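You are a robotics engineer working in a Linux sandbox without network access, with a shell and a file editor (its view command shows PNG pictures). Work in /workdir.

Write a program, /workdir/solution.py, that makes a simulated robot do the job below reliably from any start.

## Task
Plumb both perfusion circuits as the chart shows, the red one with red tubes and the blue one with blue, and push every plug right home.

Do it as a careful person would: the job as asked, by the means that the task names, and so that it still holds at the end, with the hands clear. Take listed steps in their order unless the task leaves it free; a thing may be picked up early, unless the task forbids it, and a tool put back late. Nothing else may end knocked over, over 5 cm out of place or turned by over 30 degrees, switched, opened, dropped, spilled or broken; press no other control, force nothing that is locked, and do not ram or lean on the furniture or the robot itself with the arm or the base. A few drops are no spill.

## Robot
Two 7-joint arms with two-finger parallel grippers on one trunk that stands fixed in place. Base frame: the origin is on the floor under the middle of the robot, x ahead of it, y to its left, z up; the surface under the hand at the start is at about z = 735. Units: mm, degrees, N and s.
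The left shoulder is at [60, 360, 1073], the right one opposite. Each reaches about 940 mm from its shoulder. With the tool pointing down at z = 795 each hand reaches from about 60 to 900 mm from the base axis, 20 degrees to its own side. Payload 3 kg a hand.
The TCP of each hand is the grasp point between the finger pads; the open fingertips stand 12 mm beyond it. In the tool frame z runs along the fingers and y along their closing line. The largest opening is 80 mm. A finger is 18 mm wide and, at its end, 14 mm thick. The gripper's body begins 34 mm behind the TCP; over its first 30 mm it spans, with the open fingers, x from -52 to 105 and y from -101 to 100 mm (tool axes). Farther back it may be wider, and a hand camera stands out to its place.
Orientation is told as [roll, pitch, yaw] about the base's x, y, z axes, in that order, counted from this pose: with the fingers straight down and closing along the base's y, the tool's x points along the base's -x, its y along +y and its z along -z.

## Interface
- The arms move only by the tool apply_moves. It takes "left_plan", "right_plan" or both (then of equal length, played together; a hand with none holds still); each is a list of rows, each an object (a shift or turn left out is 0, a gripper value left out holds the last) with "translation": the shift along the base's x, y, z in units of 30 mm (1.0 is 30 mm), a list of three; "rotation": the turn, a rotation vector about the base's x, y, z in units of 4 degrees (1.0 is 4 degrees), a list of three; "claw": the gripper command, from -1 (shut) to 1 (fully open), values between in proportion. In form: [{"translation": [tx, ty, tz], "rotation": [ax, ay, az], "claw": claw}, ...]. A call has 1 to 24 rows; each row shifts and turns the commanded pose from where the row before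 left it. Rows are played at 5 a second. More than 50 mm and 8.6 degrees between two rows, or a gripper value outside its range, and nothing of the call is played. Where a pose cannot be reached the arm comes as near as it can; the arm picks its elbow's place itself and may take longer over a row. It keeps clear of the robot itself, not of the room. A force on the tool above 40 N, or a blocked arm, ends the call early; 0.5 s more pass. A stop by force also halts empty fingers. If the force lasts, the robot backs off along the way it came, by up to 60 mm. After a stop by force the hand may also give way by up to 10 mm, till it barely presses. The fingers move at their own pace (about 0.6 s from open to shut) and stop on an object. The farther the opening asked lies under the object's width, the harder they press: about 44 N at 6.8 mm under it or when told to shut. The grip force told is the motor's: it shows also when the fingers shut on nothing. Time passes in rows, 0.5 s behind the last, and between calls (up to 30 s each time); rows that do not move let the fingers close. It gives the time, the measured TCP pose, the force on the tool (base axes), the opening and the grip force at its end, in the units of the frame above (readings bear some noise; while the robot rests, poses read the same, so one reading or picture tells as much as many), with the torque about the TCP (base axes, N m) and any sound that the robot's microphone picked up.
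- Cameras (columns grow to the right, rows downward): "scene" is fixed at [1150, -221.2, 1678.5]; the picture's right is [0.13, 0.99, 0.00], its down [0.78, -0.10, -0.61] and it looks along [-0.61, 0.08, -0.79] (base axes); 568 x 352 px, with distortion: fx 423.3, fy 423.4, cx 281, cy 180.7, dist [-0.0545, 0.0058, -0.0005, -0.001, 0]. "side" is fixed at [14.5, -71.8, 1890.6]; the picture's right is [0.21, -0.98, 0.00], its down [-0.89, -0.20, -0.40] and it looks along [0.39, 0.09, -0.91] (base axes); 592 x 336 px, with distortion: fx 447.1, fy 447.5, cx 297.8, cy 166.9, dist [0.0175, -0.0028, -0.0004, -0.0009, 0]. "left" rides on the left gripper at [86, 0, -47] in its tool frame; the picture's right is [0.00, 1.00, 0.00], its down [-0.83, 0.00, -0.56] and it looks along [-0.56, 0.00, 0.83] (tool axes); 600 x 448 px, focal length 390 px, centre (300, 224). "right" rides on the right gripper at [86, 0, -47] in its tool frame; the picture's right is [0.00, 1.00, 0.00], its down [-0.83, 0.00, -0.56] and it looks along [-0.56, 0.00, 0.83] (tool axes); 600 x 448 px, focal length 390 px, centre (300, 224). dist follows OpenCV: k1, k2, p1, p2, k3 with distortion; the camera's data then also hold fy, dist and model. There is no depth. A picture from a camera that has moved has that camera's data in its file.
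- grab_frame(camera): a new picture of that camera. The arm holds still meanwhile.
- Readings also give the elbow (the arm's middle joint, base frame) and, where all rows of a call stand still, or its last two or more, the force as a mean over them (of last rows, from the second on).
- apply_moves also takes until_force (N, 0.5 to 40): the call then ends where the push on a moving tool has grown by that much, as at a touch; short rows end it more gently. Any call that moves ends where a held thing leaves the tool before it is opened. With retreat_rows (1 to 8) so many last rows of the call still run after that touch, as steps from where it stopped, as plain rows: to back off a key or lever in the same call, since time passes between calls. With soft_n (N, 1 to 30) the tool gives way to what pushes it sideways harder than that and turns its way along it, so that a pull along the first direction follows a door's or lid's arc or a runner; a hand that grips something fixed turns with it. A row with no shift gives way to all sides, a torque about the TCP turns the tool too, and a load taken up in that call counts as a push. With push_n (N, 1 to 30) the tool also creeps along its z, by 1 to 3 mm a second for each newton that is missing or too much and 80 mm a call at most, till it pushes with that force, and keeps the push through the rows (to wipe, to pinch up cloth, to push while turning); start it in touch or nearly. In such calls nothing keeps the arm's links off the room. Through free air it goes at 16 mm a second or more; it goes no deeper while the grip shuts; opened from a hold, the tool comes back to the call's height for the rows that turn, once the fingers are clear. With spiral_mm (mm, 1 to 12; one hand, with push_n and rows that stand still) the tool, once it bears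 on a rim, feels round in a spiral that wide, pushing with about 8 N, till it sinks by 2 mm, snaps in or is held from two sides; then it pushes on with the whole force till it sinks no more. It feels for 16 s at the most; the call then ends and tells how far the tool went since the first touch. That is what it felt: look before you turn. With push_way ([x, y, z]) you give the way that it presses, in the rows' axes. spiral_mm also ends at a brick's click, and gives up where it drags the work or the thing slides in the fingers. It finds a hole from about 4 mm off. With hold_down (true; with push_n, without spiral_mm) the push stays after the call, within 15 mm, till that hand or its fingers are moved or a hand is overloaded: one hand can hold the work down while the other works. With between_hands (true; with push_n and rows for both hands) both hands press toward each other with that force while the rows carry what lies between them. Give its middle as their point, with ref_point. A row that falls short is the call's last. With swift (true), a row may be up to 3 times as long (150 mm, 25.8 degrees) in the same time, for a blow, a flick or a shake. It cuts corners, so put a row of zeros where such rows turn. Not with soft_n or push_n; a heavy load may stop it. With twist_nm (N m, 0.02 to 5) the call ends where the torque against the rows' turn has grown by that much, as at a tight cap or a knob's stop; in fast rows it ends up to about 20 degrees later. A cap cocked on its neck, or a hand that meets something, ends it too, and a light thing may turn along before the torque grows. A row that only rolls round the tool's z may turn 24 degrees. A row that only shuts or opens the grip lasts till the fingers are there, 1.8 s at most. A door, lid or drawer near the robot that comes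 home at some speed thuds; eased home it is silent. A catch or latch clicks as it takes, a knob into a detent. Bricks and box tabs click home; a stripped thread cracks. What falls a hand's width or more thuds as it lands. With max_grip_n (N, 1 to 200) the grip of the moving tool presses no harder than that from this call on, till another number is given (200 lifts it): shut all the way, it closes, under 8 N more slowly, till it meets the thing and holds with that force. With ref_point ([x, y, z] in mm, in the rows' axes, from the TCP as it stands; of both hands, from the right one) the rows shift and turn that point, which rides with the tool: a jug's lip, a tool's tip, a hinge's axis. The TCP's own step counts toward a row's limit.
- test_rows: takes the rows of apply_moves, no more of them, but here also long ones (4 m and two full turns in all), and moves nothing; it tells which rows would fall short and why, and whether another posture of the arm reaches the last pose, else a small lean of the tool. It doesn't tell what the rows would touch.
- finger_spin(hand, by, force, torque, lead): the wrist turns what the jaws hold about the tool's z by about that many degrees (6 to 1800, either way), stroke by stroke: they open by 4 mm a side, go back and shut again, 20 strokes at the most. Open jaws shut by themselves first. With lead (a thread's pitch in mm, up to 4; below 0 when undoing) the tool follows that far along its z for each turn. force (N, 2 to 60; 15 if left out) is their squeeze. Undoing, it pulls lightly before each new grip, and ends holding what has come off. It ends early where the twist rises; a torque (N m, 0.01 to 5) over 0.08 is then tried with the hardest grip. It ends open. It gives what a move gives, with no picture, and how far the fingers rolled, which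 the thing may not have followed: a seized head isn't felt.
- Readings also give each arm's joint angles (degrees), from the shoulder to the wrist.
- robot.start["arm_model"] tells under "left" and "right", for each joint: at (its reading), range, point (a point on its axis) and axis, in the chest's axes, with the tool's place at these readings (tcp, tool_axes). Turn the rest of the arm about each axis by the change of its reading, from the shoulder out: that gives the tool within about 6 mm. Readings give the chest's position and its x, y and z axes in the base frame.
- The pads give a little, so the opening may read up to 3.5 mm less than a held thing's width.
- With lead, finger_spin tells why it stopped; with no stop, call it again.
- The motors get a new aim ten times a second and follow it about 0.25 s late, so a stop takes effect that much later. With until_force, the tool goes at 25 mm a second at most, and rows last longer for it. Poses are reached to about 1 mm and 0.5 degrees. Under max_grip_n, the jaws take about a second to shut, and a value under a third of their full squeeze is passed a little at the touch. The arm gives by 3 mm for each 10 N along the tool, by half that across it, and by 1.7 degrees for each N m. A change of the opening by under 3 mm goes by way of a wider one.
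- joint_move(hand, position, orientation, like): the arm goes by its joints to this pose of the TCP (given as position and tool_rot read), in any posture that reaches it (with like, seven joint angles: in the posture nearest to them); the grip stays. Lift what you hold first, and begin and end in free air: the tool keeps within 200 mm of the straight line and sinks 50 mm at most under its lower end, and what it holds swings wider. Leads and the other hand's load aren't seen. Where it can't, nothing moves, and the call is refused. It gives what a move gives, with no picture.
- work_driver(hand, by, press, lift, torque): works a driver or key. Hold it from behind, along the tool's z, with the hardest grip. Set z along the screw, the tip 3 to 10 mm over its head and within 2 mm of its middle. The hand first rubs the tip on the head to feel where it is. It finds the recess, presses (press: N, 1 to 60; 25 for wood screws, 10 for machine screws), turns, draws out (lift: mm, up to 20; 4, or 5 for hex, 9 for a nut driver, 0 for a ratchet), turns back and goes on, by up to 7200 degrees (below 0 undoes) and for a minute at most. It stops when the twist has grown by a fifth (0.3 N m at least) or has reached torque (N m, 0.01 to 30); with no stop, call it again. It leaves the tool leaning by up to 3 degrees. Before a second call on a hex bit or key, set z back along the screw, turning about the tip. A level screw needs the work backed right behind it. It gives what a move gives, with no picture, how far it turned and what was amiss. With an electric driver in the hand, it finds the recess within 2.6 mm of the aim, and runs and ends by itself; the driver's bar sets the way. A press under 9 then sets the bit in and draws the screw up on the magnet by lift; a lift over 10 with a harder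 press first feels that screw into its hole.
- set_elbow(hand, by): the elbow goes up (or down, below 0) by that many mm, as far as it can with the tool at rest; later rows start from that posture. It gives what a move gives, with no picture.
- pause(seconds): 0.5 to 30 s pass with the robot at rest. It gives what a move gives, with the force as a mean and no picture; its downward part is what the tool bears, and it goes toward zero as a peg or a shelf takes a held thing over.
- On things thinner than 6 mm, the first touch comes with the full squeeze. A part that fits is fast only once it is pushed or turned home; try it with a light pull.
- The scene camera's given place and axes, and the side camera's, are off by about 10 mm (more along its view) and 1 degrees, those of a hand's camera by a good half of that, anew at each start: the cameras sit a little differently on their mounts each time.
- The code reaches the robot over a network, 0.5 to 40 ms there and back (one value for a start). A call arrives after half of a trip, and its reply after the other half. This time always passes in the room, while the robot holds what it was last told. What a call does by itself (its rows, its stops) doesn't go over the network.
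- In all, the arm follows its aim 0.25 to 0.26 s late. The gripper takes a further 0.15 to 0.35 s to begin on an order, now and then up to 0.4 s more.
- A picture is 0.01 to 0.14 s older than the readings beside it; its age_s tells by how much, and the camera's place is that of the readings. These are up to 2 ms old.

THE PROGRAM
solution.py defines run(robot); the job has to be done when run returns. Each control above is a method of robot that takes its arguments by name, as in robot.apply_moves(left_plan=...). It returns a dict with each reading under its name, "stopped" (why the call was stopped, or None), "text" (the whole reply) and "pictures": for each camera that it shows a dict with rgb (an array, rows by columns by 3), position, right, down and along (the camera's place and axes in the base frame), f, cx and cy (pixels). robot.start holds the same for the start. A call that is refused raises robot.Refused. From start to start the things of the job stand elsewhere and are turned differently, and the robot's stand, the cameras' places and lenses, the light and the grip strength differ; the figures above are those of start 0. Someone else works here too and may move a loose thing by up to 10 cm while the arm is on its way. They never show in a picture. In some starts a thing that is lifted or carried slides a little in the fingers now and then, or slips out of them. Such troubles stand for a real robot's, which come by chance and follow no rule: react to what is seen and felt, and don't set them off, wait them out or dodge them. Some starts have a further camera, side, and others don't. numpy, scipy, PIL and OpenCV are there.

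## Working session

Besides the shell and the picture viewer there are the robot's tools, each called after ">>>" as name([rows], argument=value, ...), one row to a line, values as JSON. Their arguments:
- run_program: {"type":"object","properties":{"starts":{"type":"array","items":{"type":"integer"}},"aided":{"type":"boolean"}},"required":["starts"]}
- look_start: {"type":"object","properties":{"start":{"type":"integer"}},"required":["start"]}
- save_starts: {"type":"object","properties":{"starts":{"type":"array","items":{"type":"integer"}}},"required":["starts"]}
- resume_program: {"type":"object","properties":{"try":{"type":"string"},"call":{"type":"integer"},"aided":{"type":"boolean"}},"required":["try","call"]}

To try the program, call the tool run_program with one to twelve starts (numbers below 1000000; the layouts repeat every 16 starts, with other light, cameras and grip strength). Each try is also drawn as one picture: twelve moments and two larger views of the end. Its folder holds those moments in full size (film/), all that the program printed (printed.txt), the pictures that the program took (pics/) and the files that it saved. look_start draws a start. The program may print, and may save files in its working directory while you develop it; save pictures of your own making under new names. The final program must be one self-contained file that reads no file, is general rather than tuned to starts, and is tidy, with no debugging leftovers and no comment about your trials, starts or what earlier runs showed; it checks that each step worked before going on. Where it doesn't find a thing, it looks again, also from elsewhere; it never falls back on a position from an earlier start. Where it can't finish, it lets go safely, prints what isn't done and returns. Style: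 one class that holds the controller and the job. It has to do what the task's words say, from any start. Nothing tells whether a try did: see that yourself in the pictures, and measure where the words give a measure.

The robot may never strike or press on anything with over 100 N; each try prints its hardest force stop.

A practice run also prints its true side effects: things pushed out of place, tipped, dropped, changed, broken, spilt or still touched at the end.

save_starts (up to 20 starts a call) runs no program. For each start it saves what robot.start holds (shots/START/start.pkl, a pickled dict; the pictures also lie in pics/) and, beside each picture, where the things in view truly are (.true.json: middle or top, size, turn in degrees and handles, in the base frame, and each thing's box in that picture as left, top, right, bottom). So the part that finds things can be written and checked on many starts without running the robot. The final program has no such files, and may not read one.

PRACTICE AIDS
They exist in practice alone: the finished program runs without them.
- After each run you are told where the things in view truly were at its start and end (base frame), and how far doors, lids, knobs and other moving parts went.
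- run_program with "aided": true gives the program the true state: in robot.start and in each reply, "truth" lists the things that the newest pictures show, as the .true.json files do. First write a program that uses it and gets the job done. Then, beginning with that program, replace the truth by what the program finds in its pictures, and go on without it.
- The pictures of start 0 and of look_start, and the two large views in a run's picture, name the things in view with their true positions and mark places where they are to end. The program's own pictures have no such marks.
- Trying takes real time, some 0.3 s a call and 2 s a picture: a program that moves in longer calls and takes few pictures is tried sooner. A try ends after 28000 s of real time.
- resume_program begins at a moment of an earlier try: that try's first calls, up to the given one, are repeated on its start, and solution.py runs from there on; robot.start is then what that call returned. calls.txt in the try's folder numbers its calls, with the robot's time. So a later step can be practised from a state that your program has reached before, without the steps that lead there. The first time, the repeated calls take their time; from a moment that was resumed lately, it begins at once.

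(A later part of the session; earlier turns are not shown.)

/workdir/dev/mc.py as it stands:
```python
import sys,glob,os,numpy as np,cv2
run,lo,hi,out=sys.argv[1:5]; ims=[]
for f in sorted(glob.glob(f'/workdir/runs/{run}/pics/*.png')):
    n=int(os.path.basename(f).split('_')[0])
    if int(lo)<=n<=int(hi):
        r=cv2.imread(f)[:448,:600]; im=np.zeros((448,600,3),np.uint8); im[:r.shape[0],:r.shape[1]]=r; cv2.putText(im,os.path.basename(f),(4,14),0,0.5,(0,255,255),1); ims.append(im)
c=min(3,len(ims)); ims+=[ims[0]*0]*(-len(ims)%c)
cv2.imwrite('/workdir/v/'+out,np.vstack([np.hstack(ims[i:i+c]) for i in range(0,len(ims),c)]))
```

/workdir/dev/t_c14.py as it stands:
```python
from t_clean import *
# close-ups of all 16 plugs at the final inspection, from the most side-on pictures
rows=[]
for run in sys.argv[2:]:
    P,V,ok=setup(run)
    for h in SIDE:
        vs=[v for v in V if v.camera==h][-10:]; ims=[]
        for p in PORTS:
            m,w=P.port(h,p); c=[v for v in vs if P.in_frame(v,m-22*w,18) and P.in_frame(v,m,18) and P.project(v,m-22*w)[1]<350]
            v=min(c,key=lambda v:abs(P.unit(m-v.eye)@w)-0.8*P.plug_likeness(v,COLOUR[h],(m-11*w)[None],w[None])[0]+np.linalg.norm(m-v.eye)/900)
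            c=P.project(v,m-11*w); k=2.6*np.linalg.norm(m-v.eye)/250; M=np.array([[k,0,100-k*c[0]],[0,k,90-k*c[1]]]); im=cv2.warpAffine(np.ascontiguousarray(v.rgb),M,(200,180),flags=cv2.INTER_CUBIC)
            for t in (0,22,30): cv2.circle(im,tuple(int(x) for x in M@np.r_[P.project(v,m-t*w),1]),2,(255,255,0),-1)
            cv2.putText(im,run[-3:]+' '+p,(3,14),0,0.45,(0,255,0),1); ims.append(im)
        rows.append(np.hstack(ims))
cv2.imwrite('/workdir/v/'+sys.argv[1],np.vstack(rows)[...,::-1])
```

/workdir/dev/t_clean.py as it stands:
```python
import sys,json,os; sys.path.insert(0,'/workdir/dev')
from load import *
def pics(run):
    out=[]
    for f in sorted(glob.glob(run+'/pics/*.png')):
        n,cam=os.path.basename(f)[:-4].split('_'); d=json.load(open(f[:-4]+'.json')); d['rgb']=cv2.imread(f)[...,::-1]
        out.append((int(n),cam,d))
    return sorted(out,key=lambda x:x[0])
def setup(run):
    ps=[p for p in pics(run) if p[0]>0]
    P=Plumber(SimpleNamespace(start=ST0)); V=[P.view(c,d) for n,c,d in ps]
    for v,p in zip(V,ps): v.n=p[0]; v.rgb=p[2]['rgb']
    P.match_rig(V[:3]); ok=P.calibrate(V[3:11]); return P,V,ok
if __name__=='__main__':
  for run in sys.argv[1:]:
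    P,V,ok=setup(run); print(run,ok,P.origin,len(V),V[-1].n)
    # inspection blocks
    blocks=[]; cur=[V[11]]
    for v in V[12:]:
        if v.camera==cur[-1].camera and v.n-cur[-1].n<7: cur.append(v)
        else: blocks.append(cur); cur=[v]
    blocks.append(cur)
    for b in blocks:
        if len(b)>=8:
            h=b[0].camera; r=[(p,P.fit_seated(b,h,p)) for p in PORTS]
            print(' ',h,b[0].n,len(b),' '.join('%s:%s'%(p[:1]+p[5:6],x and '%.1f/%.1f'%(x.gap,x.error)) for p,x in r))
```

View /workdir/v/seat038a.png

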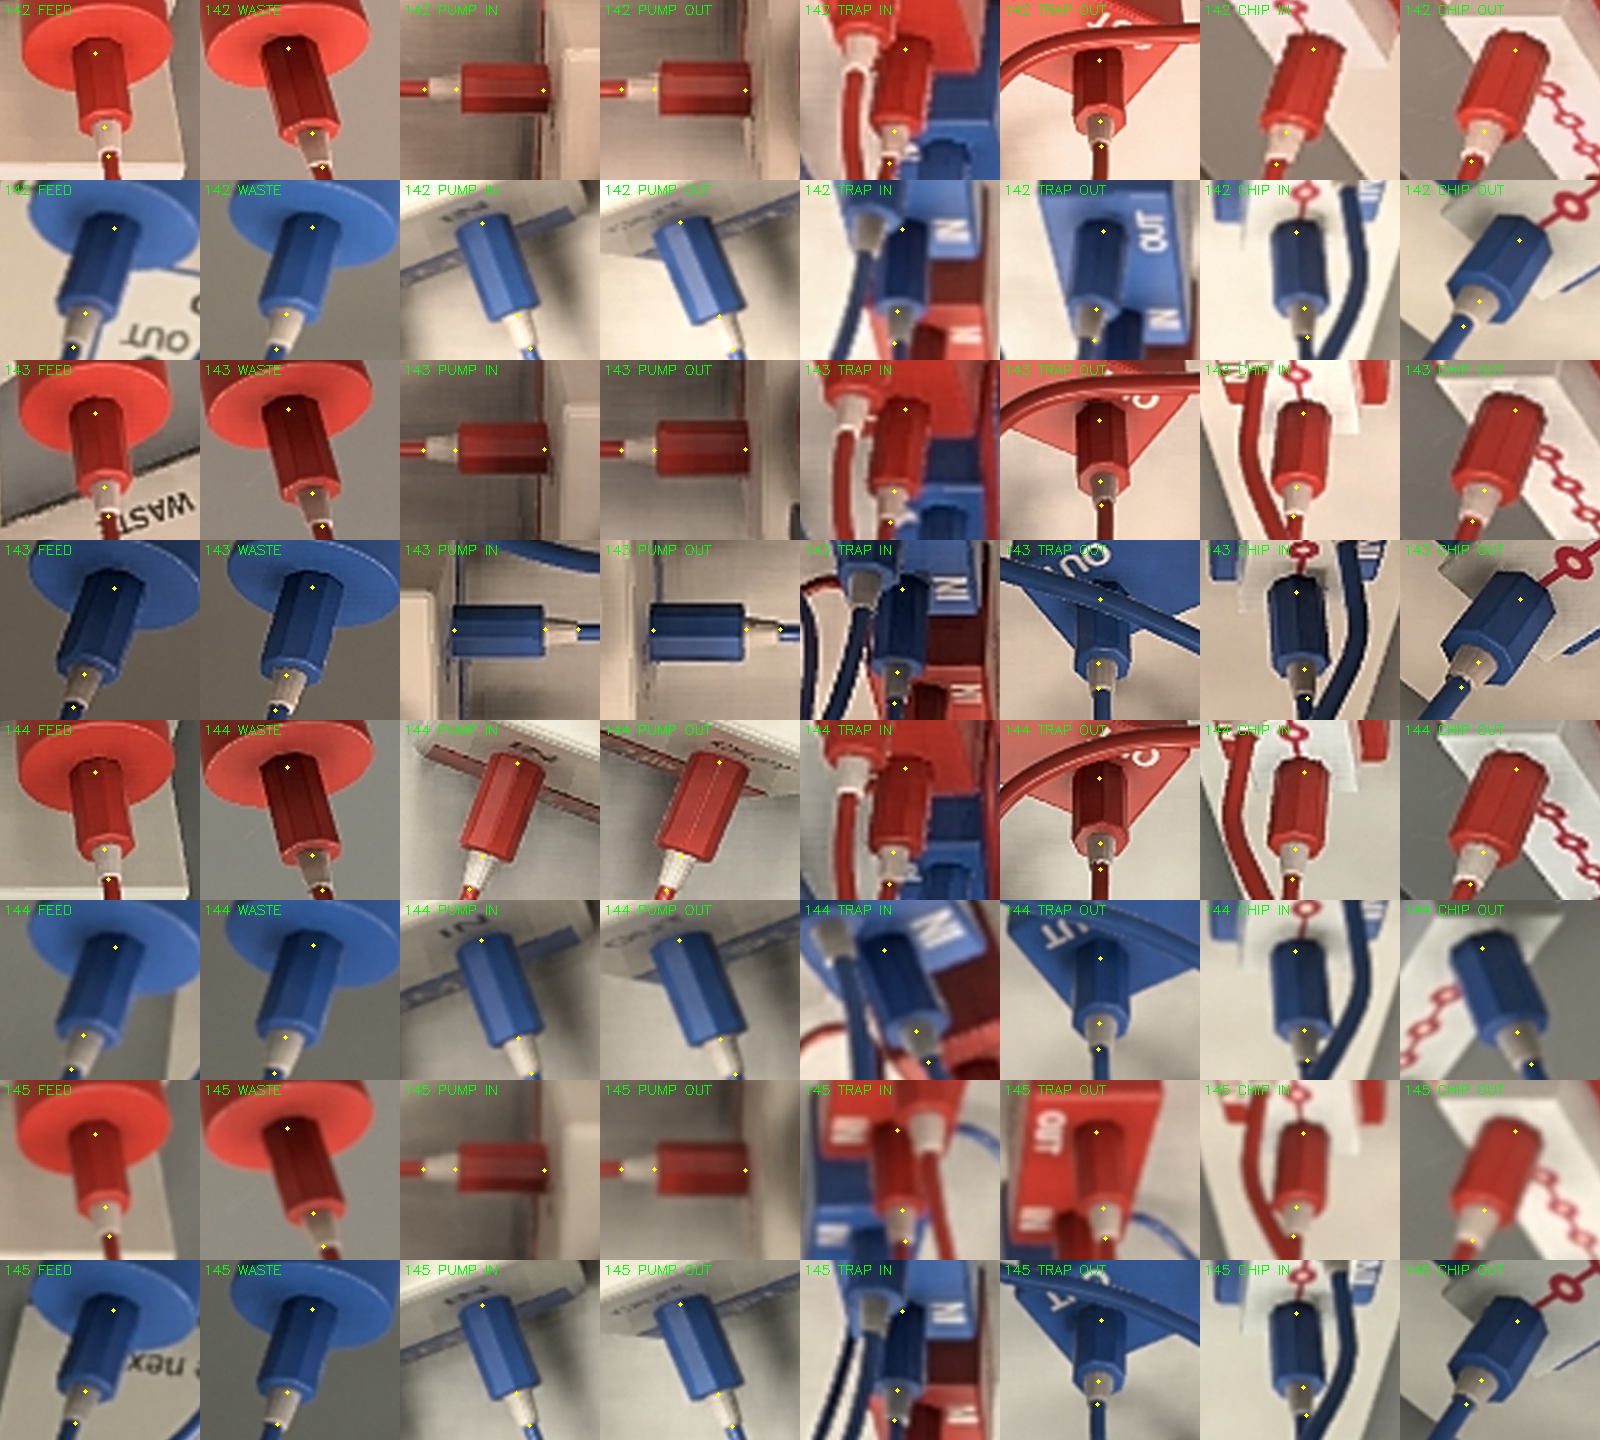

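View /workdir/v/seat038b.png

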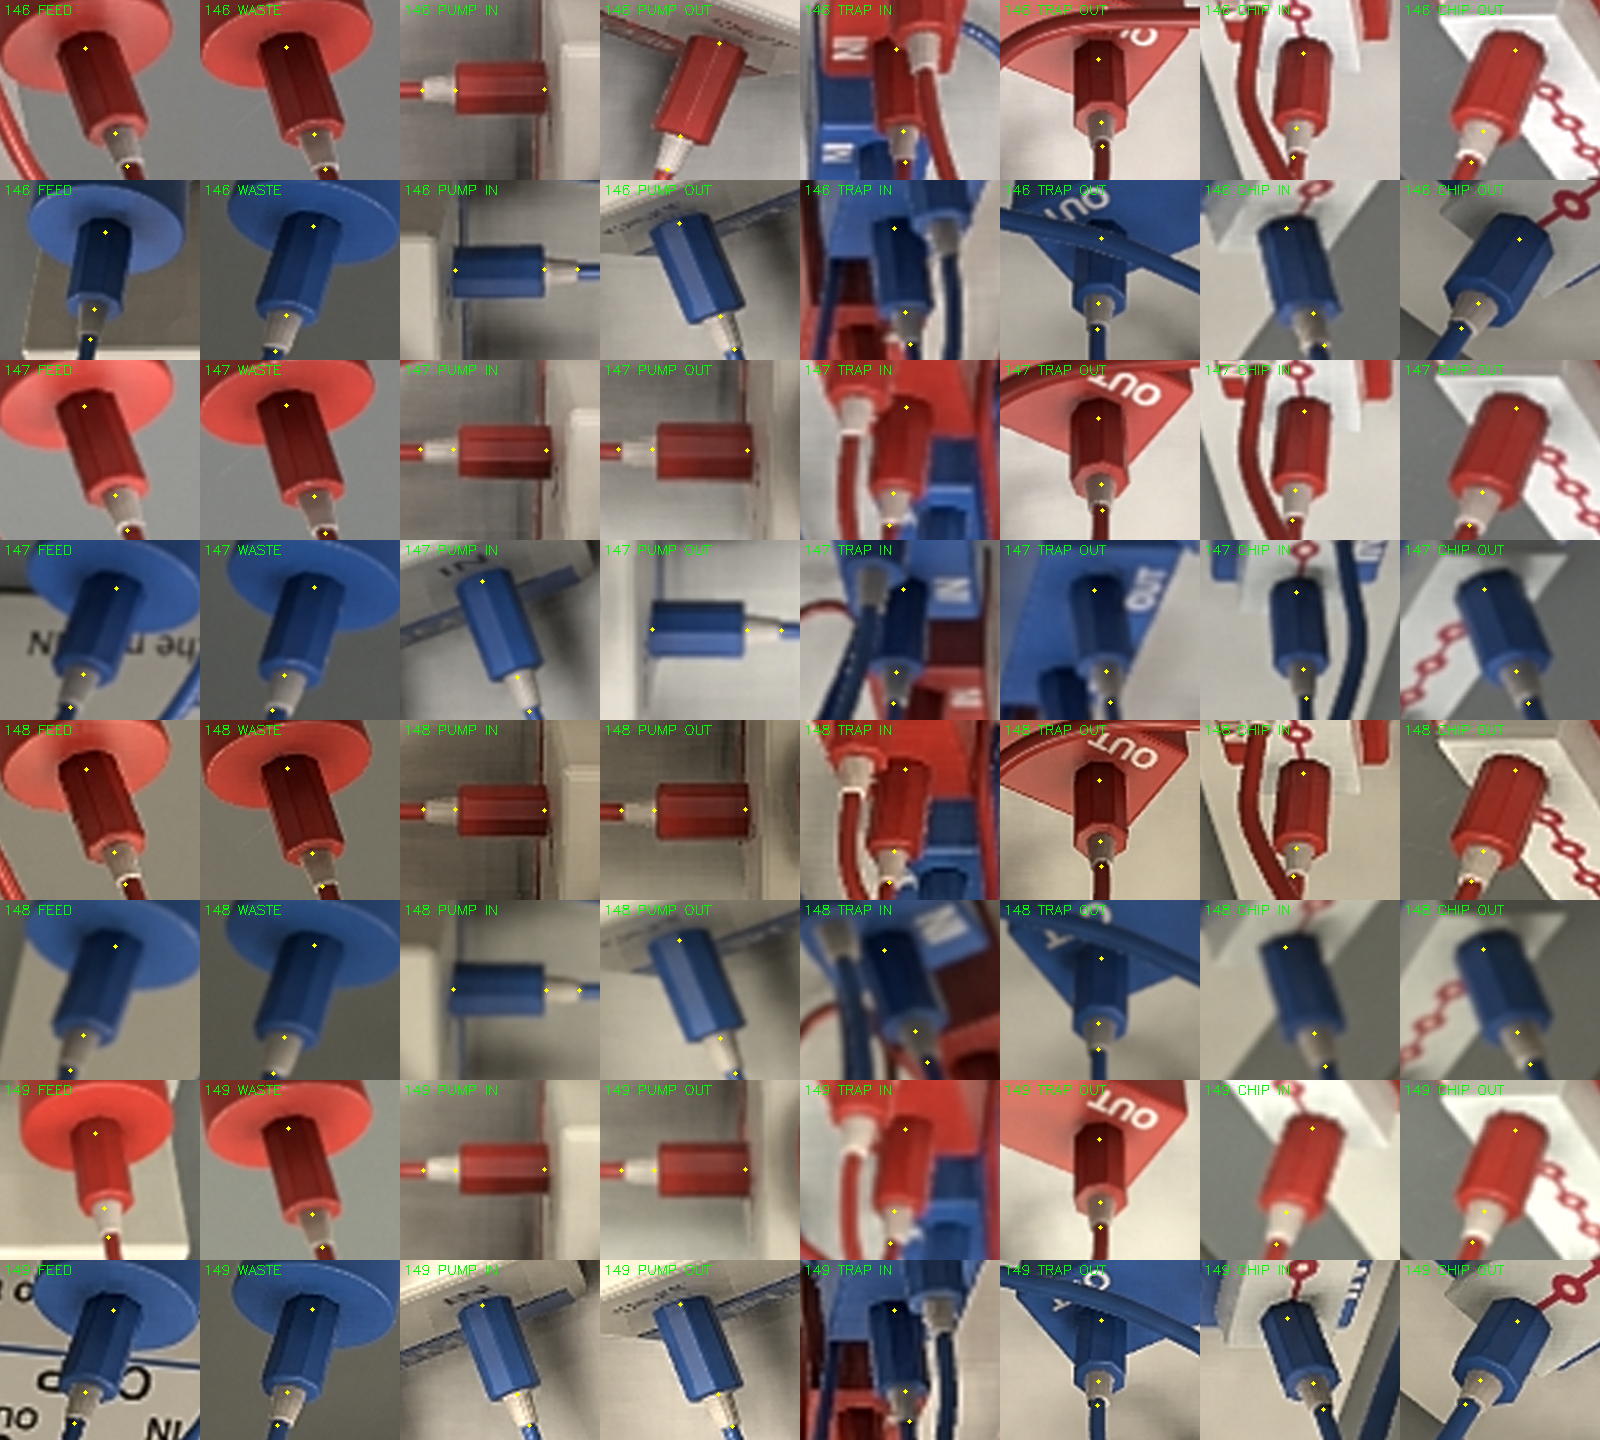

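>>> run_program(starts=[151,152,153,154,156,157])

```text
start 151: the program ran to its end; ended at 1144 s after 646 calls; force stops 0; side effects: none; picture: runs/039_start151/film.png
truly, at the start (base frame, mm): red tube middle [625.0, 202.0, 739.0]; red plug middle [494.0, 194.0, 741.0], turned -87.0 degrees; red plug middle [755.0, 209.0, 741.0], turned -87.0 degrees; red tube middle [580.0, 258.0, 739.0]; red plug middle [449.0, 251.0, 741.0], turned -88.0 degrees; red plug middle [711.0, 265.0, 741.0], turned -88.0 degrees; red tube middle [502.0, 255.0, 741.0]; red plug middle [374.0, 275.0, 741.0], turned -92.0 degrees; red plug middle [617.0, 198.0, 745.0], turned -127.0 degrees; red tube middle [500.0, 355.0, 739.0]; red plug middle [377.0, 401.0, 741.0], turned -111.0 degrees; red plug middle [623.0, 309.0, 741.0], turned -111.0 degrees; blue tube middle [627.0, -366.0, 739.0]; blue plug middle [497.0, -383.0, 741.0], turned -83.0 degrees; blue plug middle [757.0, -349.0, 741.0], turned -83.0 degrees; blue tube middle [596.0, -447.0, 739.0]
truly, at the end (base frame, mm): red tube middle [458.0, 58.0, 873.0]; red plug middle [410.0, 46.0, 784.0], turned -56.0 degrees; red plug middle [505.0, 85.0, 830.0], turned 1.0 degrees; red tube middle [525.0, -77.0, 792.0]; red plug middle [603.0, -59.0, 785.0], turned 90.0 degrees; red plug middle [495.0, -70.0, 792.0], turned 90.0 degrees; red tube middle [587.0, 36.0, 835.0]; red plug middle [635.0, 85.0, 830.0], turned -146.0 degrees; red plug middle [603.0, -11.0, 785.0], turned -90.0 degrees; red tube middle [470.0, -39.0, 829.0]; red plug middle [495.0, -26.0, 792.0], turned -94.0 degrees; red plug middle [410.0, -10.0, 784.0], turned 136.0 degrees; blue tube middle [459.0, -259.0, 874.0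]; blue plug middle [410.0, -246.0, 784.0], turned -111.0 degrees; blue plug middle [505.0, -286.0, 830.0], turned 177.0 degrees; blue tube middle [467.0, -160.0, 837.0]
Both circuits are plumbed and every plug is home.

start 152: the program ran to its end; ended at 1130 s after 611 calls; force stops 0; side effects: none; picture: runs/039_start152/film.png
truly, at the start (base frame, mm): red tube middle [603.0, 268.0, 739.0]; red plug middle [478.0, 307.0, 741.0], turned -108.0 degrees; red plug middle [728.0, 229.0, 741.0], turned -107.0 degrees; red tube middle [538.0, 241.0, 739.0]; red plug middle [409.0, 262.0, 741.0], turned -105.0 degrees; red plug middle [668.0, 233.0, 741.0], turned -93.0 degrees; red tube middle [582.0, 306.0, 739.0]; red plug middle [456.0, 271.0, 741.0], turned -74.0 degrees; red plug middle [710.0, 335.0, 741.0], turned -79.0 degrees; red tube middle [537.0, 352.0, 739.0]; red plug middle [407.0, 335.0, 741.0], turned -83.0 degrees; red plug middle [667.0, 369.0, 741.0], turned -83.0 degrees; blue tube middle [668.0, -332.0, 739.0]; blue plug middle [540.0, -304.0, 741.0], turned -102.0 degrees; blue plug middle [796.0, -360.0, 741.0], turned -102.0 degrees; blue tube middle [543.0, -365.0, 739.0]
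truly, at the end (base frame, mm): red tube middle [517.0, 11.0, 838.0]; red plug middle [545.0, 24.0, 792.0], turned -113.0 degrees; red plug middle [460.0, 40.0, 784.0], turned 149.0 degrees; red tube middle [575.0, -23.0, 794.0]; red plug middle [653.0, -9.0, 785.0], turned 90.0 degrees; red plug middle [545.0, -20.0, 792.0], turned 91.0 degrees; red tube middle [508.0, 107.0, 873.0]; red plug middle [460.0, 96.0, 784.0], turned -55.0 degrees; red plug middle [555.0, 135.0, 830.0], turned 1.0 degrees; red tube middle [635.0, 86.0, 837.0]; red plug middle [653.0, 39.0, 785.0], turned 90.0 degrees; red plug middle [685.0, 135.0, 830.0], turned 6.0 degrees; blue tube middle [573.0, -74.0, 792.0]; blue plug middle [653.0, -91.0, 785.0], turned 89.0 degrees; blue plug middle [545.0, -80.0, 792.0], turned 90.0 degrees; blue tube middle [508.0, -208.0, 873.0]
Both circuits are plumbed and every plug is home.

start 153: the program ran to its end; ended at 1270 s after 690 calls; force stops 0; side effects: none; picture: runs/039_start153/film.png
truly, at the start (base frame, mm): red tube middle [696.0, 199.0, 739.0]; red plug middle [566.0, 186.0, 741.0], turned -85.0 degrees; red plug middle [827.0, 212.0, 741.0], turned -85.0 degrees; red tube middle [648.0, 205.0, 740.0]; red plug middle [517.0, 217.0, 741.0], turned -95.0 degrees; red plug middle [778.0, 194.0, 742.0], turned -95.0 degrees; red tube middle [623.0, 257.0, 740.0]; red plug middle [492.0, 264.0, 741.0], turned -93.0 degrees; red plug middle [754.0, 251.0, 742.0], turned -93.0 degrees; red tube middle [714.0, 262.0, 739.0]; red plug middle [587.0, 230.0, 741.0], turned -77.0 degrees; red plug middle [841.0, 295.0, 741.0], turned -76.0 degrees; blue tube middle [712.0, -417.0, 739.0]; blue plug middle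 [584.0, -441.0, 741.0], turned -73.0 degrees; blue plug middle [842.0, -413.0, 741.0], turned -92.0 degrees; blue tube middle [657.0, -427.0, 739.0]
truly, at the end (base frame, mm): red tube middle [566.0, -38.0, 837.0]; red plug middle [510.0, -10.0, 784.0], turned -30.0 degrees; red plug middle [595.0, -26.0, 792.0], turned 78.0 degrees; red tube middle [684.0, 37.0, 834.0]; red plug middle [703.0, -11.0, 785.0], turned 90.0 degrees; red plug middle [735.0, 85.0, 830.0], turned 8.0 degrees; red tube middle [626.0, -70.0, 835.0]; red plug middle [703.0, -59.0, 785.0], turned 90.0 degrees; red plug middle [595.0, -70.0, 792.0], turned 90.0 degrees; red tube middle [559.0, 54.0, 872.0]; red plug middle [605.0, 85.0, 830.0], turned 177.0 degrees; red plug middle [510.0, 46.0, 784.0], turned 124.0 degrees; blue tube middle [559.0, -258.0, 873.0]; blue plug middle [510.0, -246.0, 784.0], turned -123.0 degrees; blue plug middle [605.0, -285.0, 830.0], turned -174.0 degrees; blue tube middle [567.0, -161.0, 837.0]
Both circuits are plumbed and every plug is home.

start 154: the program ran to its end; ended at 1127 s after 628 calls; force stops 0; side effects: none; picture: runs/039_start154/film.png
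truly, at the start (base frame, mm): red tube middle [535.0, 273.0, 739.0]; red plug middle [405.0, 261.0, 741.0], turned -85.0 degrees; red plug middle [666.0, 286.0, 741.0], turned -85.0 degrees; red tube middle [614.0, 338.0, 739.0]; red plug middle [486.0, 309.0, 741.0], turned -75.0 degrees; red plug middle [743.0, 355.0, 741.0], turned -86.0 degrees; red tube middle [535.0, 354.0, 739.0]; red plug middle [405.0, 341.0, 741.0], turned -82.0 degrees; red plug middle [666.0, 364.0, 741.0], turned -84.0 degrees; red tube middle [605.0, 449.0, 739.0]; red plug middle [480.0, 486.0, 741.0], turned -107.0 degrees; red plug middle [731.0, 411.0, 741.0], turned -107.0 degrees; blue tube middle [631.0, -279.0, 739.0]; blue plug middle [503.0, -253.0, 741.0], turned -103.0 degrees; blue plug middle [761.0, -297.0, 741.0], turned -95.0 degrees; blue tube middle [582.0, -309.0, 739.0]
truly, at the end (base frame, mm): red tube middle [574.0, 26.0, 831.0]; red plug middle [545.0, 30.0, 792.0], turned -91.0 degrees; red plug middle [653.0, 41.0, 785.0], turned -90.0 degrees; red tube middle [516.0, 62.0, 837.0]; red plug middle [460.0, 90.0, 784.0], turned -29.0 degrees; red plug middle [545.0, 74.0, 792.0], turned 85.0 degrees; red tube middle [635.0, 136.0, 836.0]; red plug middle [653.0, 89.0, 785.0], turned 90.0 degrees; red plug middle [685.0, 185.0, 830.0], turned 6.0 degrees; red tube middle [507.0, 157.0, 873.0]; red plug middle [555.0, 185.0, 830.0], turned -179.0 degrees; red plug middle [460.0, 146.0, 784.0], turned 124.0 degrees; blue tube middle [518.0, -58.0, 834.0]; blue plug middle [545.0, -74.0, 792.0], turned -109.0 degrees; blue plug middle [460.0, -90.0, 784.0], turned 90.0 degrees; blue tube middle [634.0, -136.0, 836.0]
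Both circuits are plumbed and every plug is home.

start 156: the program ran to its end; ended at 1764 s after 955 calls; force stops 1, the hardest at 40 N; side effects: none; picture: runs/039_start156/film.png
truly, at the start (base frame, mm): red tube middle [684.0, 190.0, 739.0]; red plug middle [554.0, 198.0, 741.0], turned -94.0 degrees; red plug middle [815.0, 182.0, 741.0], turned -94.0 degrees; red tube middle [665.0, 254.0, 739.0]; red plug middle [536.0, 278.0, 741.0], turned -100.0 degrees; red plug middle [793.0, 230.0, 741.0], turned -100.0 degrees; red tube middle [618.0, 320.0, 739.0]; red plug middle [487.0, 328.0, 741.0], turned -93.0 degrees; red plug middle [748.0, 313.0, 741.0], turned -93.0 degrees; red tube middle [586.0, 358.0, 739.0]; red plug middle [455.0, 361.0, 741.0], turned -92.0 degrees; red plug middle [717.0, 354.0, 741.0], turned -92.0 degrees; blue tube middle [653.0, -333.0, 739.0]; blue plug middle [526.0, -301.0, 741.0], turned -100.0 degrees; blue plug middle [775.0, -379.0, 741.0], turned -114.0 degrees; blue tube middle [681.0, -332.0, 740.0]
truly, at the end (base frame, mm): red tube middle [558.0, 107.0, 873.0]; red plug middle [510.0, 96.0, 784.0], turned -58.0 degrees; red plug middle [605.0, 135.0, 830.0], turned -6.0 degrees; red tube middle [570.0, 13.0, 835.0]; red plug middle [595.0, 24.0, 792.0], turned -95.0 degrees; red plug middle [510.0, 40.0, 784.0], turned 150.0 degrees; red tube middle [624.0, -23.0, 794.0]; red plug middle [703.0, -9.0, 785.0], turned 90.0 degrees; red plug middle [595.0, -20.0, 792.0], turned 90.0 degrees; red tube middle [685.0, 87.0, 836.0]; red plug middle [703.0, 39.0, 785.0], turned 90.0 degrees; red plug middle [735.0, 135.0, 830.0], turned 5.0 degrees; blue tube middle [557.0, -209.0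, 874.0]; blue plug middle [605.0, -236.0, 830.0], turned 37.0 degrees; blue plug middle [510.0, -196.0, 784.0], turned 58.0 degrees; blue tube middle [570.0, -114.0, 831.0]
blue TRAP OUT: the plug did not go in
Both circuits are plumbed and every plug is home.

start 157: the program ran to its end; ended at 1099 s after 615 calls; force stops 0; side effects: none; picture: runs/039_start157/film.png
truly, at the start (base frame, mm): red tube middle [594.0, 212.0, 739.0]; red plug middle [463.0, 219.0, 741.0], turned -93.0 degrees; red plug middle [725.0, 204.0, 741.0], turned -93.0 degrees; red tube middle [660.0, 262.0, 739.0]; red plug middle [529.0, 276.0, 741.0], turned -96.0 degrees; red plug middle [790.0, 247.0, 741.0], turned -96.0 degrees; red tube middle [628.0, 356.0, 739.0]; red plug middle [497.0, 345.0, 741.0], turned -84.0 degrees; red plug middle [758.0, 369.0, 741.0], turned -83.0 degrees; red tube middle [567.0, 341.0, 741.0]; red plug middle [441.0, 304.0, 741.0], turned -74.0 degrees; red plug middle [692.0, 379.0, 747.0], turned -73.0 degrees; blue tube middle [559.0, -315.0, 739.0]; blue plug middle [429.0, -331.0, 741.0], turned -83.0 degrees; blue plug middle [689.0, -298.0, 741.0], turned -83.0 degrees; blue tube middle [619.0, -404.0, 739.0]
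truly, at the end (base frame, mm): red tube middle [634.0, 87.0, 836.0]; red plug middle [653.0, 39.0, 785.0], turned 90.0 degrees; red plug middle [685.0, 135.0, 830.0], turned 7.0 degrees; red tube middle [509.0, 106.0, 873.0]; red plug middle [460.0, 96.0, 784.0], turned -55.0 degrees; red plug middle [555.0, 135.0, 830.0], turned 3.0 degrees; red tube middle [517.0, 12.0, 836.0]; red plug middle [460.0, 40.0, 784.0], turned -30.0 degrees; red plug middle [545.0, 24.0, 792.0], turned 86.0 degrees; red tube middle [574.0, -23.0, 794.0]; red plug middle [653.0, -9.0, 785.0], turned 90.0 degrees; red plug middle [545.0, -20.0, 792.0], turned 90.0 degrees; blue tube middle [634.0, -186.0, 836.0]; blue plug middle [653.0, -139.0, 785.0], turned 89.0 degrees; blue plug middle [685.0, -235.0, 830.0], turned 178.0 degrees; blue tube middle [517.0, -110.0, 838.0]
red PUMP IN: the plug is not where it was seen
red PUMP IN: the plug is not where it was seen
Both circuits are plumbed and every plug is home.
```

```bash
cd /workdir && cmp solution.py final_038.py && echo same && ls runs | grep 039 && timeout 400 python3 dev/t_clean.py runs/039* 2>&1 | tail -120
```

```text
same
039_start151
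039_start152
039_start153
039_start154
039_start156
039_start157
runs/039_start151 True [ 525.9 -101.1  734.9] 121 703
  left 608 10 F:0.4/0.5 W:0.3/0.4 PI:-0.7/0.8 PO:0.2/0.3 TI:0.9/1.4 TO:0.5/0.5 CI:0.6/0.7 CO:0.4/0.6
  right 630 10 F:0.2/0.3 W:0.1/0.9 PI:-0.7/0.8 PO:-0.7/0.7 TI:-0.1/0.2 TO:-0.1/0.2 CI:0.1/1.1 CO:0.1/0.1
  left 663 10 F:0.7/1.1 W:0.5/0.5 PI:-0.6/0.7 PO:-0.7/1.1 TI:0.8/1.0 TO:0.6/0.7 CI:0.6/0.8 CO:0.4/0.8
  right 684 10 F:0.2/0.3 W:0.1/1.1 PI:-0.4/0.6 PO:-0.5/0.7 TI:-0.2/0.2 TO:-0.2/0.2 CI:0.1/1.0 CO:0.2/0.3
runs/039_start152 True [575.7 -49.3 735.5] 107 668
  left 628 10 F:-0.1/0.6 W:-0.1/0.3 PI:-0.8/0.9 PO:-1.1/1.5 TI:-0.3/0.4 TO:-0.6/0.7 CI:-0.2/0.3 CO:-0.3/0.3
  right 650 10 F:0.1/0.3 W:-0.0/0.2 PI:-0.8/0.8 PO:-0.6/0.6 TI:-0.0/0.4 TO:-0.3/0.4 CI:-0.3/0.6 CO:-0.2/0.5
runs/039_start153 True [ 626.4 -100.   735.3] 119 748
  left 708 10 F:0.5/0.6 W:-0.0/0.3 PI:-0.9/1.2 PO:-0.9/1.0 TI:0.2/0.5 TO:0.4/0.6 CI:0.1/0.2 CO:0.4/0.6
  right 730 10 F:0.4/0.6 W:0.0/0.0 PI:-0.7/0.8 PO:-1.2/1.4 TI:0.0/0.6 TO:-0.1/0.4 CI:-0.2/0.5 CO:-0.1/0.3
runs/039_start154 True [574.9  -0.2 735.6] 108 685
  left 645 10 F:0.5/0.8 W:0.0/0.2 PI:-1.2/1.3 PO:-0.9/1.0 TI:-0.1/0.2 TO:-0.1/0.2 CI:-0.1/0.1 CO:-0.0/1.1
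  right 666 10 F:0.0/0.6 W:-0.2/0.3 PI:-0.9/1.0 PO:-1.0/1.1 TI:-0.7/0.8 TO:0.1/0.6 CI:-0.2/1.0 CO:0.0/0.8
runs/039_start156 True [626.2 -50.5 734.6] 180 1019
  left 605 10 F:1.2/1.2 W:None PI:-1.2/1.3 PO:-0.8/0.8 TI:0.3/0.3 TO:0.5/0.6 CI:0.5/0.7 CO:None
  right 626 14 F:0.7/1.0 W:None PI:-1.1/1.1 PO:-1.1/1.2 TI:0.6/0.9 TO:None CI:None CO:None
  left 744 10 F:1.0/1.1 W:None PI:-0.6/0.7 PO:-0.8/0.8 TI:0.6/0.6 TO:0.6/0.6 CI:1.0/1.1 CO:None
  right 765 14 F:0.6/1.0 W:None PI:-1.1/1.1 PO:-1.1/1.1 TI:0.6/0.9 TO:None CI:None CO:None
  left 980 10 F:0.7/0.8 W:0.9/0.9 PI:-1.0/1.0 PO:-0.8/0.8 TI:0.6/0.7 TO:0.8/0.8 CI:0.6/0.6 CO:0.9/0.9
  right 1001 10 F:0.9/1.1 W:0.8/1.2 PI:-1.2/1.2 PO:-1.1/1.1 TI:-0.8/1.0 TO:0.6/0.7 CI:0.4/0.9 CO:0.7/0.8
runs/039_start157 True [575.1 -49.4 735.3] 109 671
  left 46 8 F:None W:None PI:None PO:None TI:None TO:None CI:None CO:None
  left 631 10 F:0.1/0.6 W:0.2/0.5 PI:-1.0/1.2 PO:-0.6/1.2 TI:-0.0/0.3 TO:0.0/0.1 CI:-0.2/0.4 CO:0.4/0.5
  right 653 10 F:0.5/0.9 W:0.2/0.4 PI:-0.8/0.8 PO:-1.0/1.1 TI:0.3/0.4 TO:0.2/0.2 CI:0.2/1.5 CO:0.4/1.4
```

```bash
cd /workdir && (timeout 280 python3 dev/t_c14.py seat039a.png runs/039_start15[1-3] & timeout 280 python3 dev/t_c14.py seat039b.png runs/039_start15[467] & wait); ls -la v/seat039*; grep -n -i -E "force|stop" runs/039_start156/calls.txt | grep -v until_force | head -20; cat runs/039_start156/printed.txt; grep -l -i thud runs/03[789]*/calls.txt; head -5 runs/039_start156/calls.txt
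```

```text
-rw-r--r-- 1 agent agent 2232608 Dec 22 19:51 v/seat039a.png
-rw-r--r-- 1 agent agent 2219001 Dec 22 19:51 v/seat039b.png
blue TRAP OUT: the plug did not go in
Both circuits are plumbed and every plug is home.
1 1.6 s apply_moves
2 3.8 s joint_move
3 5.3 s apply_moves
4 7.3 s joint_move
5 7.6 s grab_frame
```

View /workdir/v/seat039a.png

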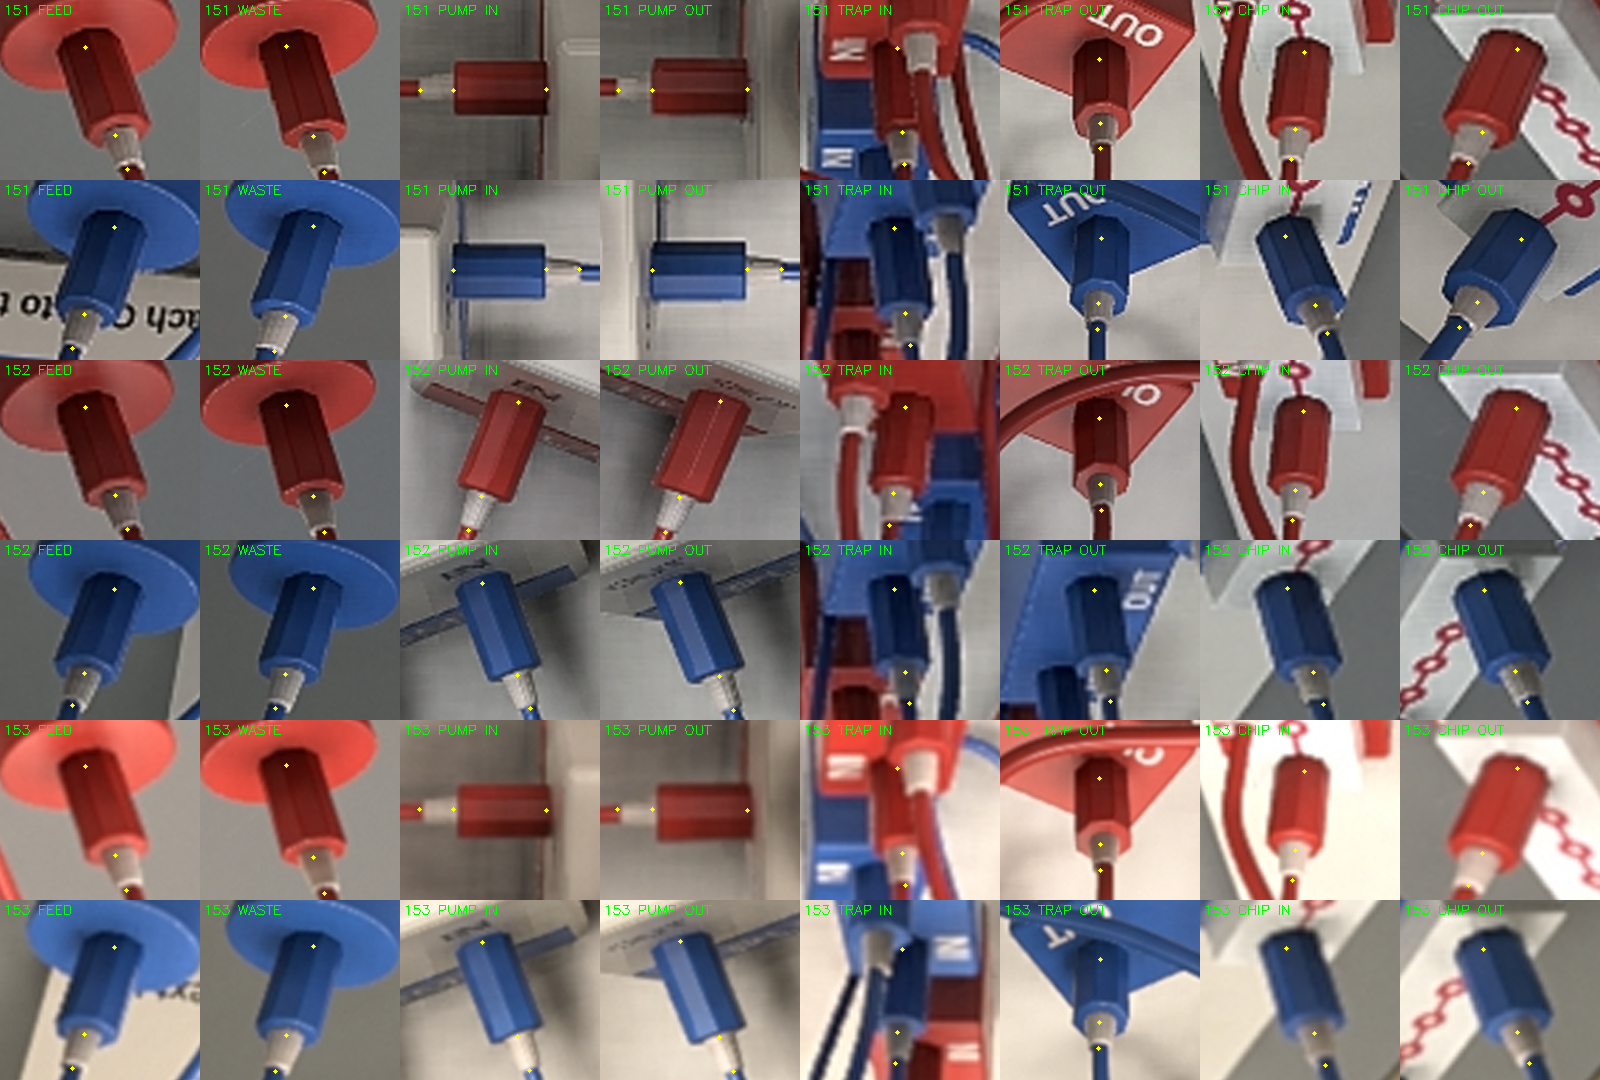

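View /workdir/v/seat039b.png

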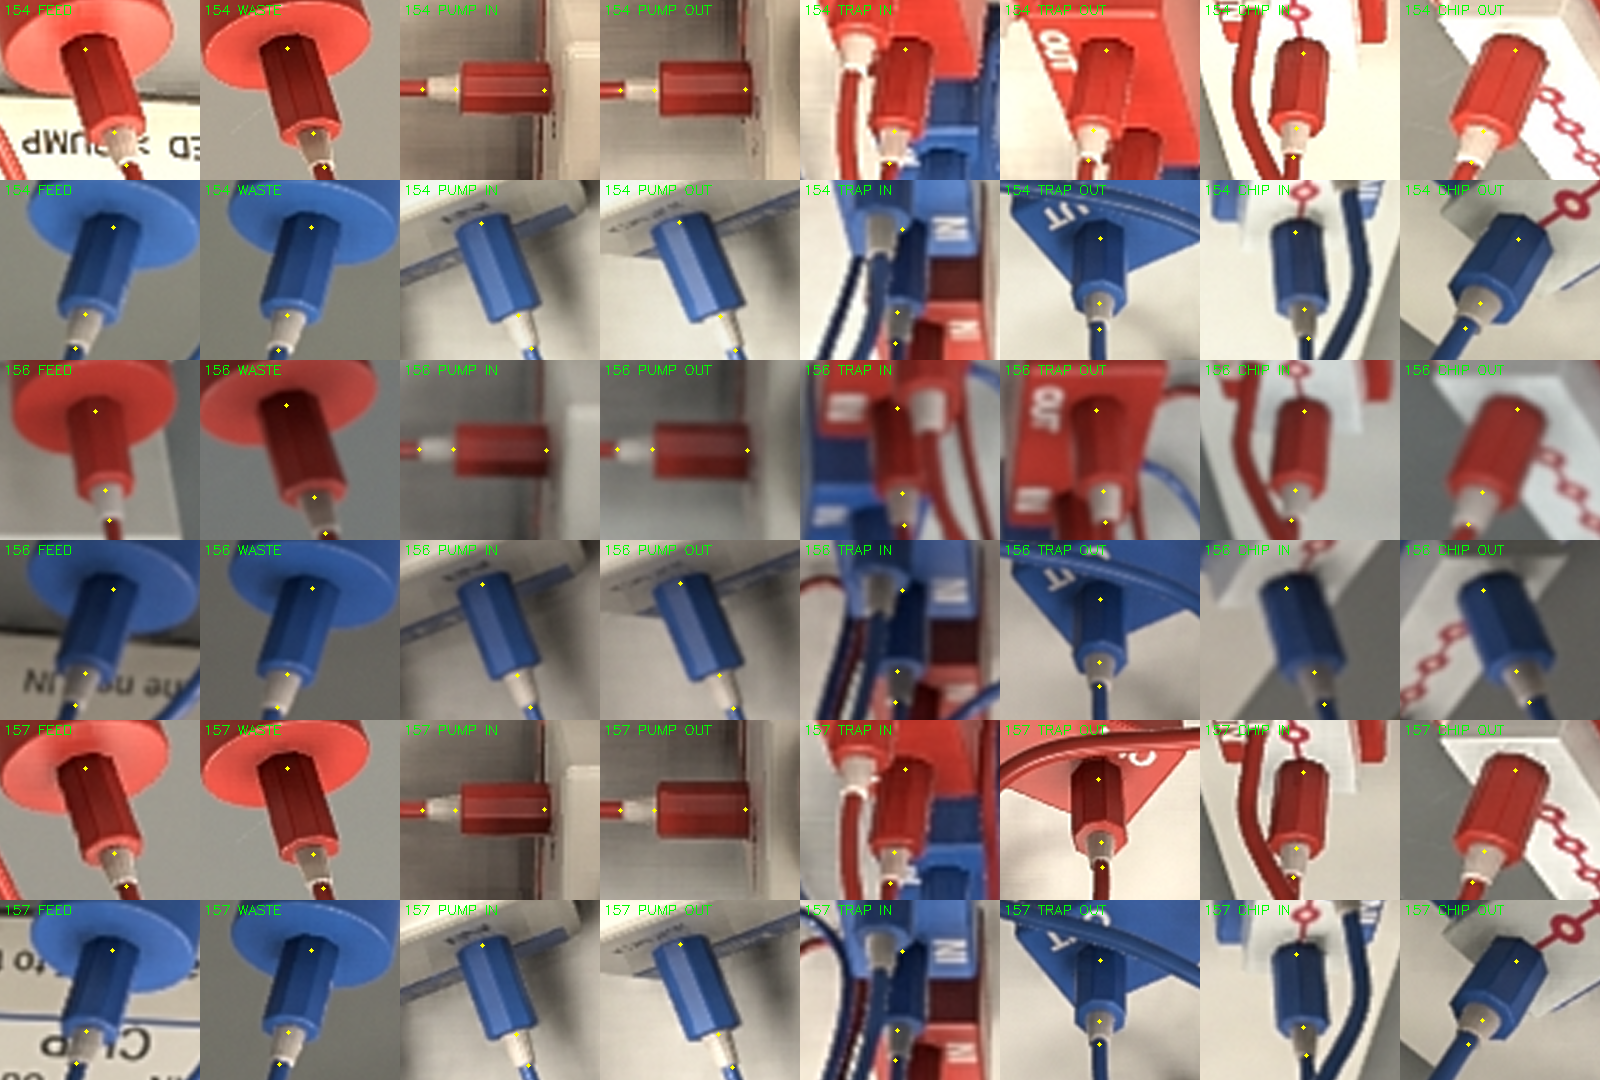

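```bash
cd /workdir && for d in runs/03[789]_*; do echo "== $d"; cat $d/printed.txt; done; ls runs/039_start156 runs/039_start156/film; timeout 200 python3 dev/mc.py 039_start156 380 600 m156a.png; timeout 200 python3 dev/mc.py 039_start156 626 1019 m156b.png
```

```text
== runs/037_start150
Both circuits are plumbed and every plug is home.
== runs/037_start155
Both circuits are plumbed and every plug is home.
== runs/038_start142
Both circuits are plumbed and every plug is home.
== runs/038_start143
Both circuits are plumbed and every plug is home.
== runs/038_start144
Both circuits are plumbed and every plug is home.
== runs/038_start145
Both circuits are plumbed and every plug is home.
== runs/038_start146
Both circuits are plumbed and every plug is home.
== runs/038_start147
red FEED: something is in the fingers' way
Both circuits are plumbed and every plug is home.
== runs/038_start148
Both circuits are plumbed and every plug is home.
== runs/038_start149
Both circuits are plumbed and every plug is home.
== runs/039_start151
Both circuits are plumbed and every plug is home.
== runs/039_start152
Both circuits are plumbed and every plug is home.
== runs/039_start153
Both circuits are plumbed and every plug is home.
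== runs/039_start154
Both circuits are plumbed and every plug is home.
== runs/039_start156
blue TRAP OUT: the plug did not go in
Both circuits are plumbed and every plug is home.
== runs/039_start157
red PUMP IN: the plug is not where it was seen
red PUMP IN: the plug is not where it was seen
Both circuits are plumbed and every plug is home.
runs/039_start156:
calls.txt
film
film.png
pics
printed.txt
solution.py

runs/039_start156/film:
00_0s.png
01_44s.png
02_110s.png
03_174s.png
04_273s.png
05_423s.png
06_584s.png
07_759s.png
08_944s.png
09_1168s.png
10_1443s.png
11_1764s.png
```

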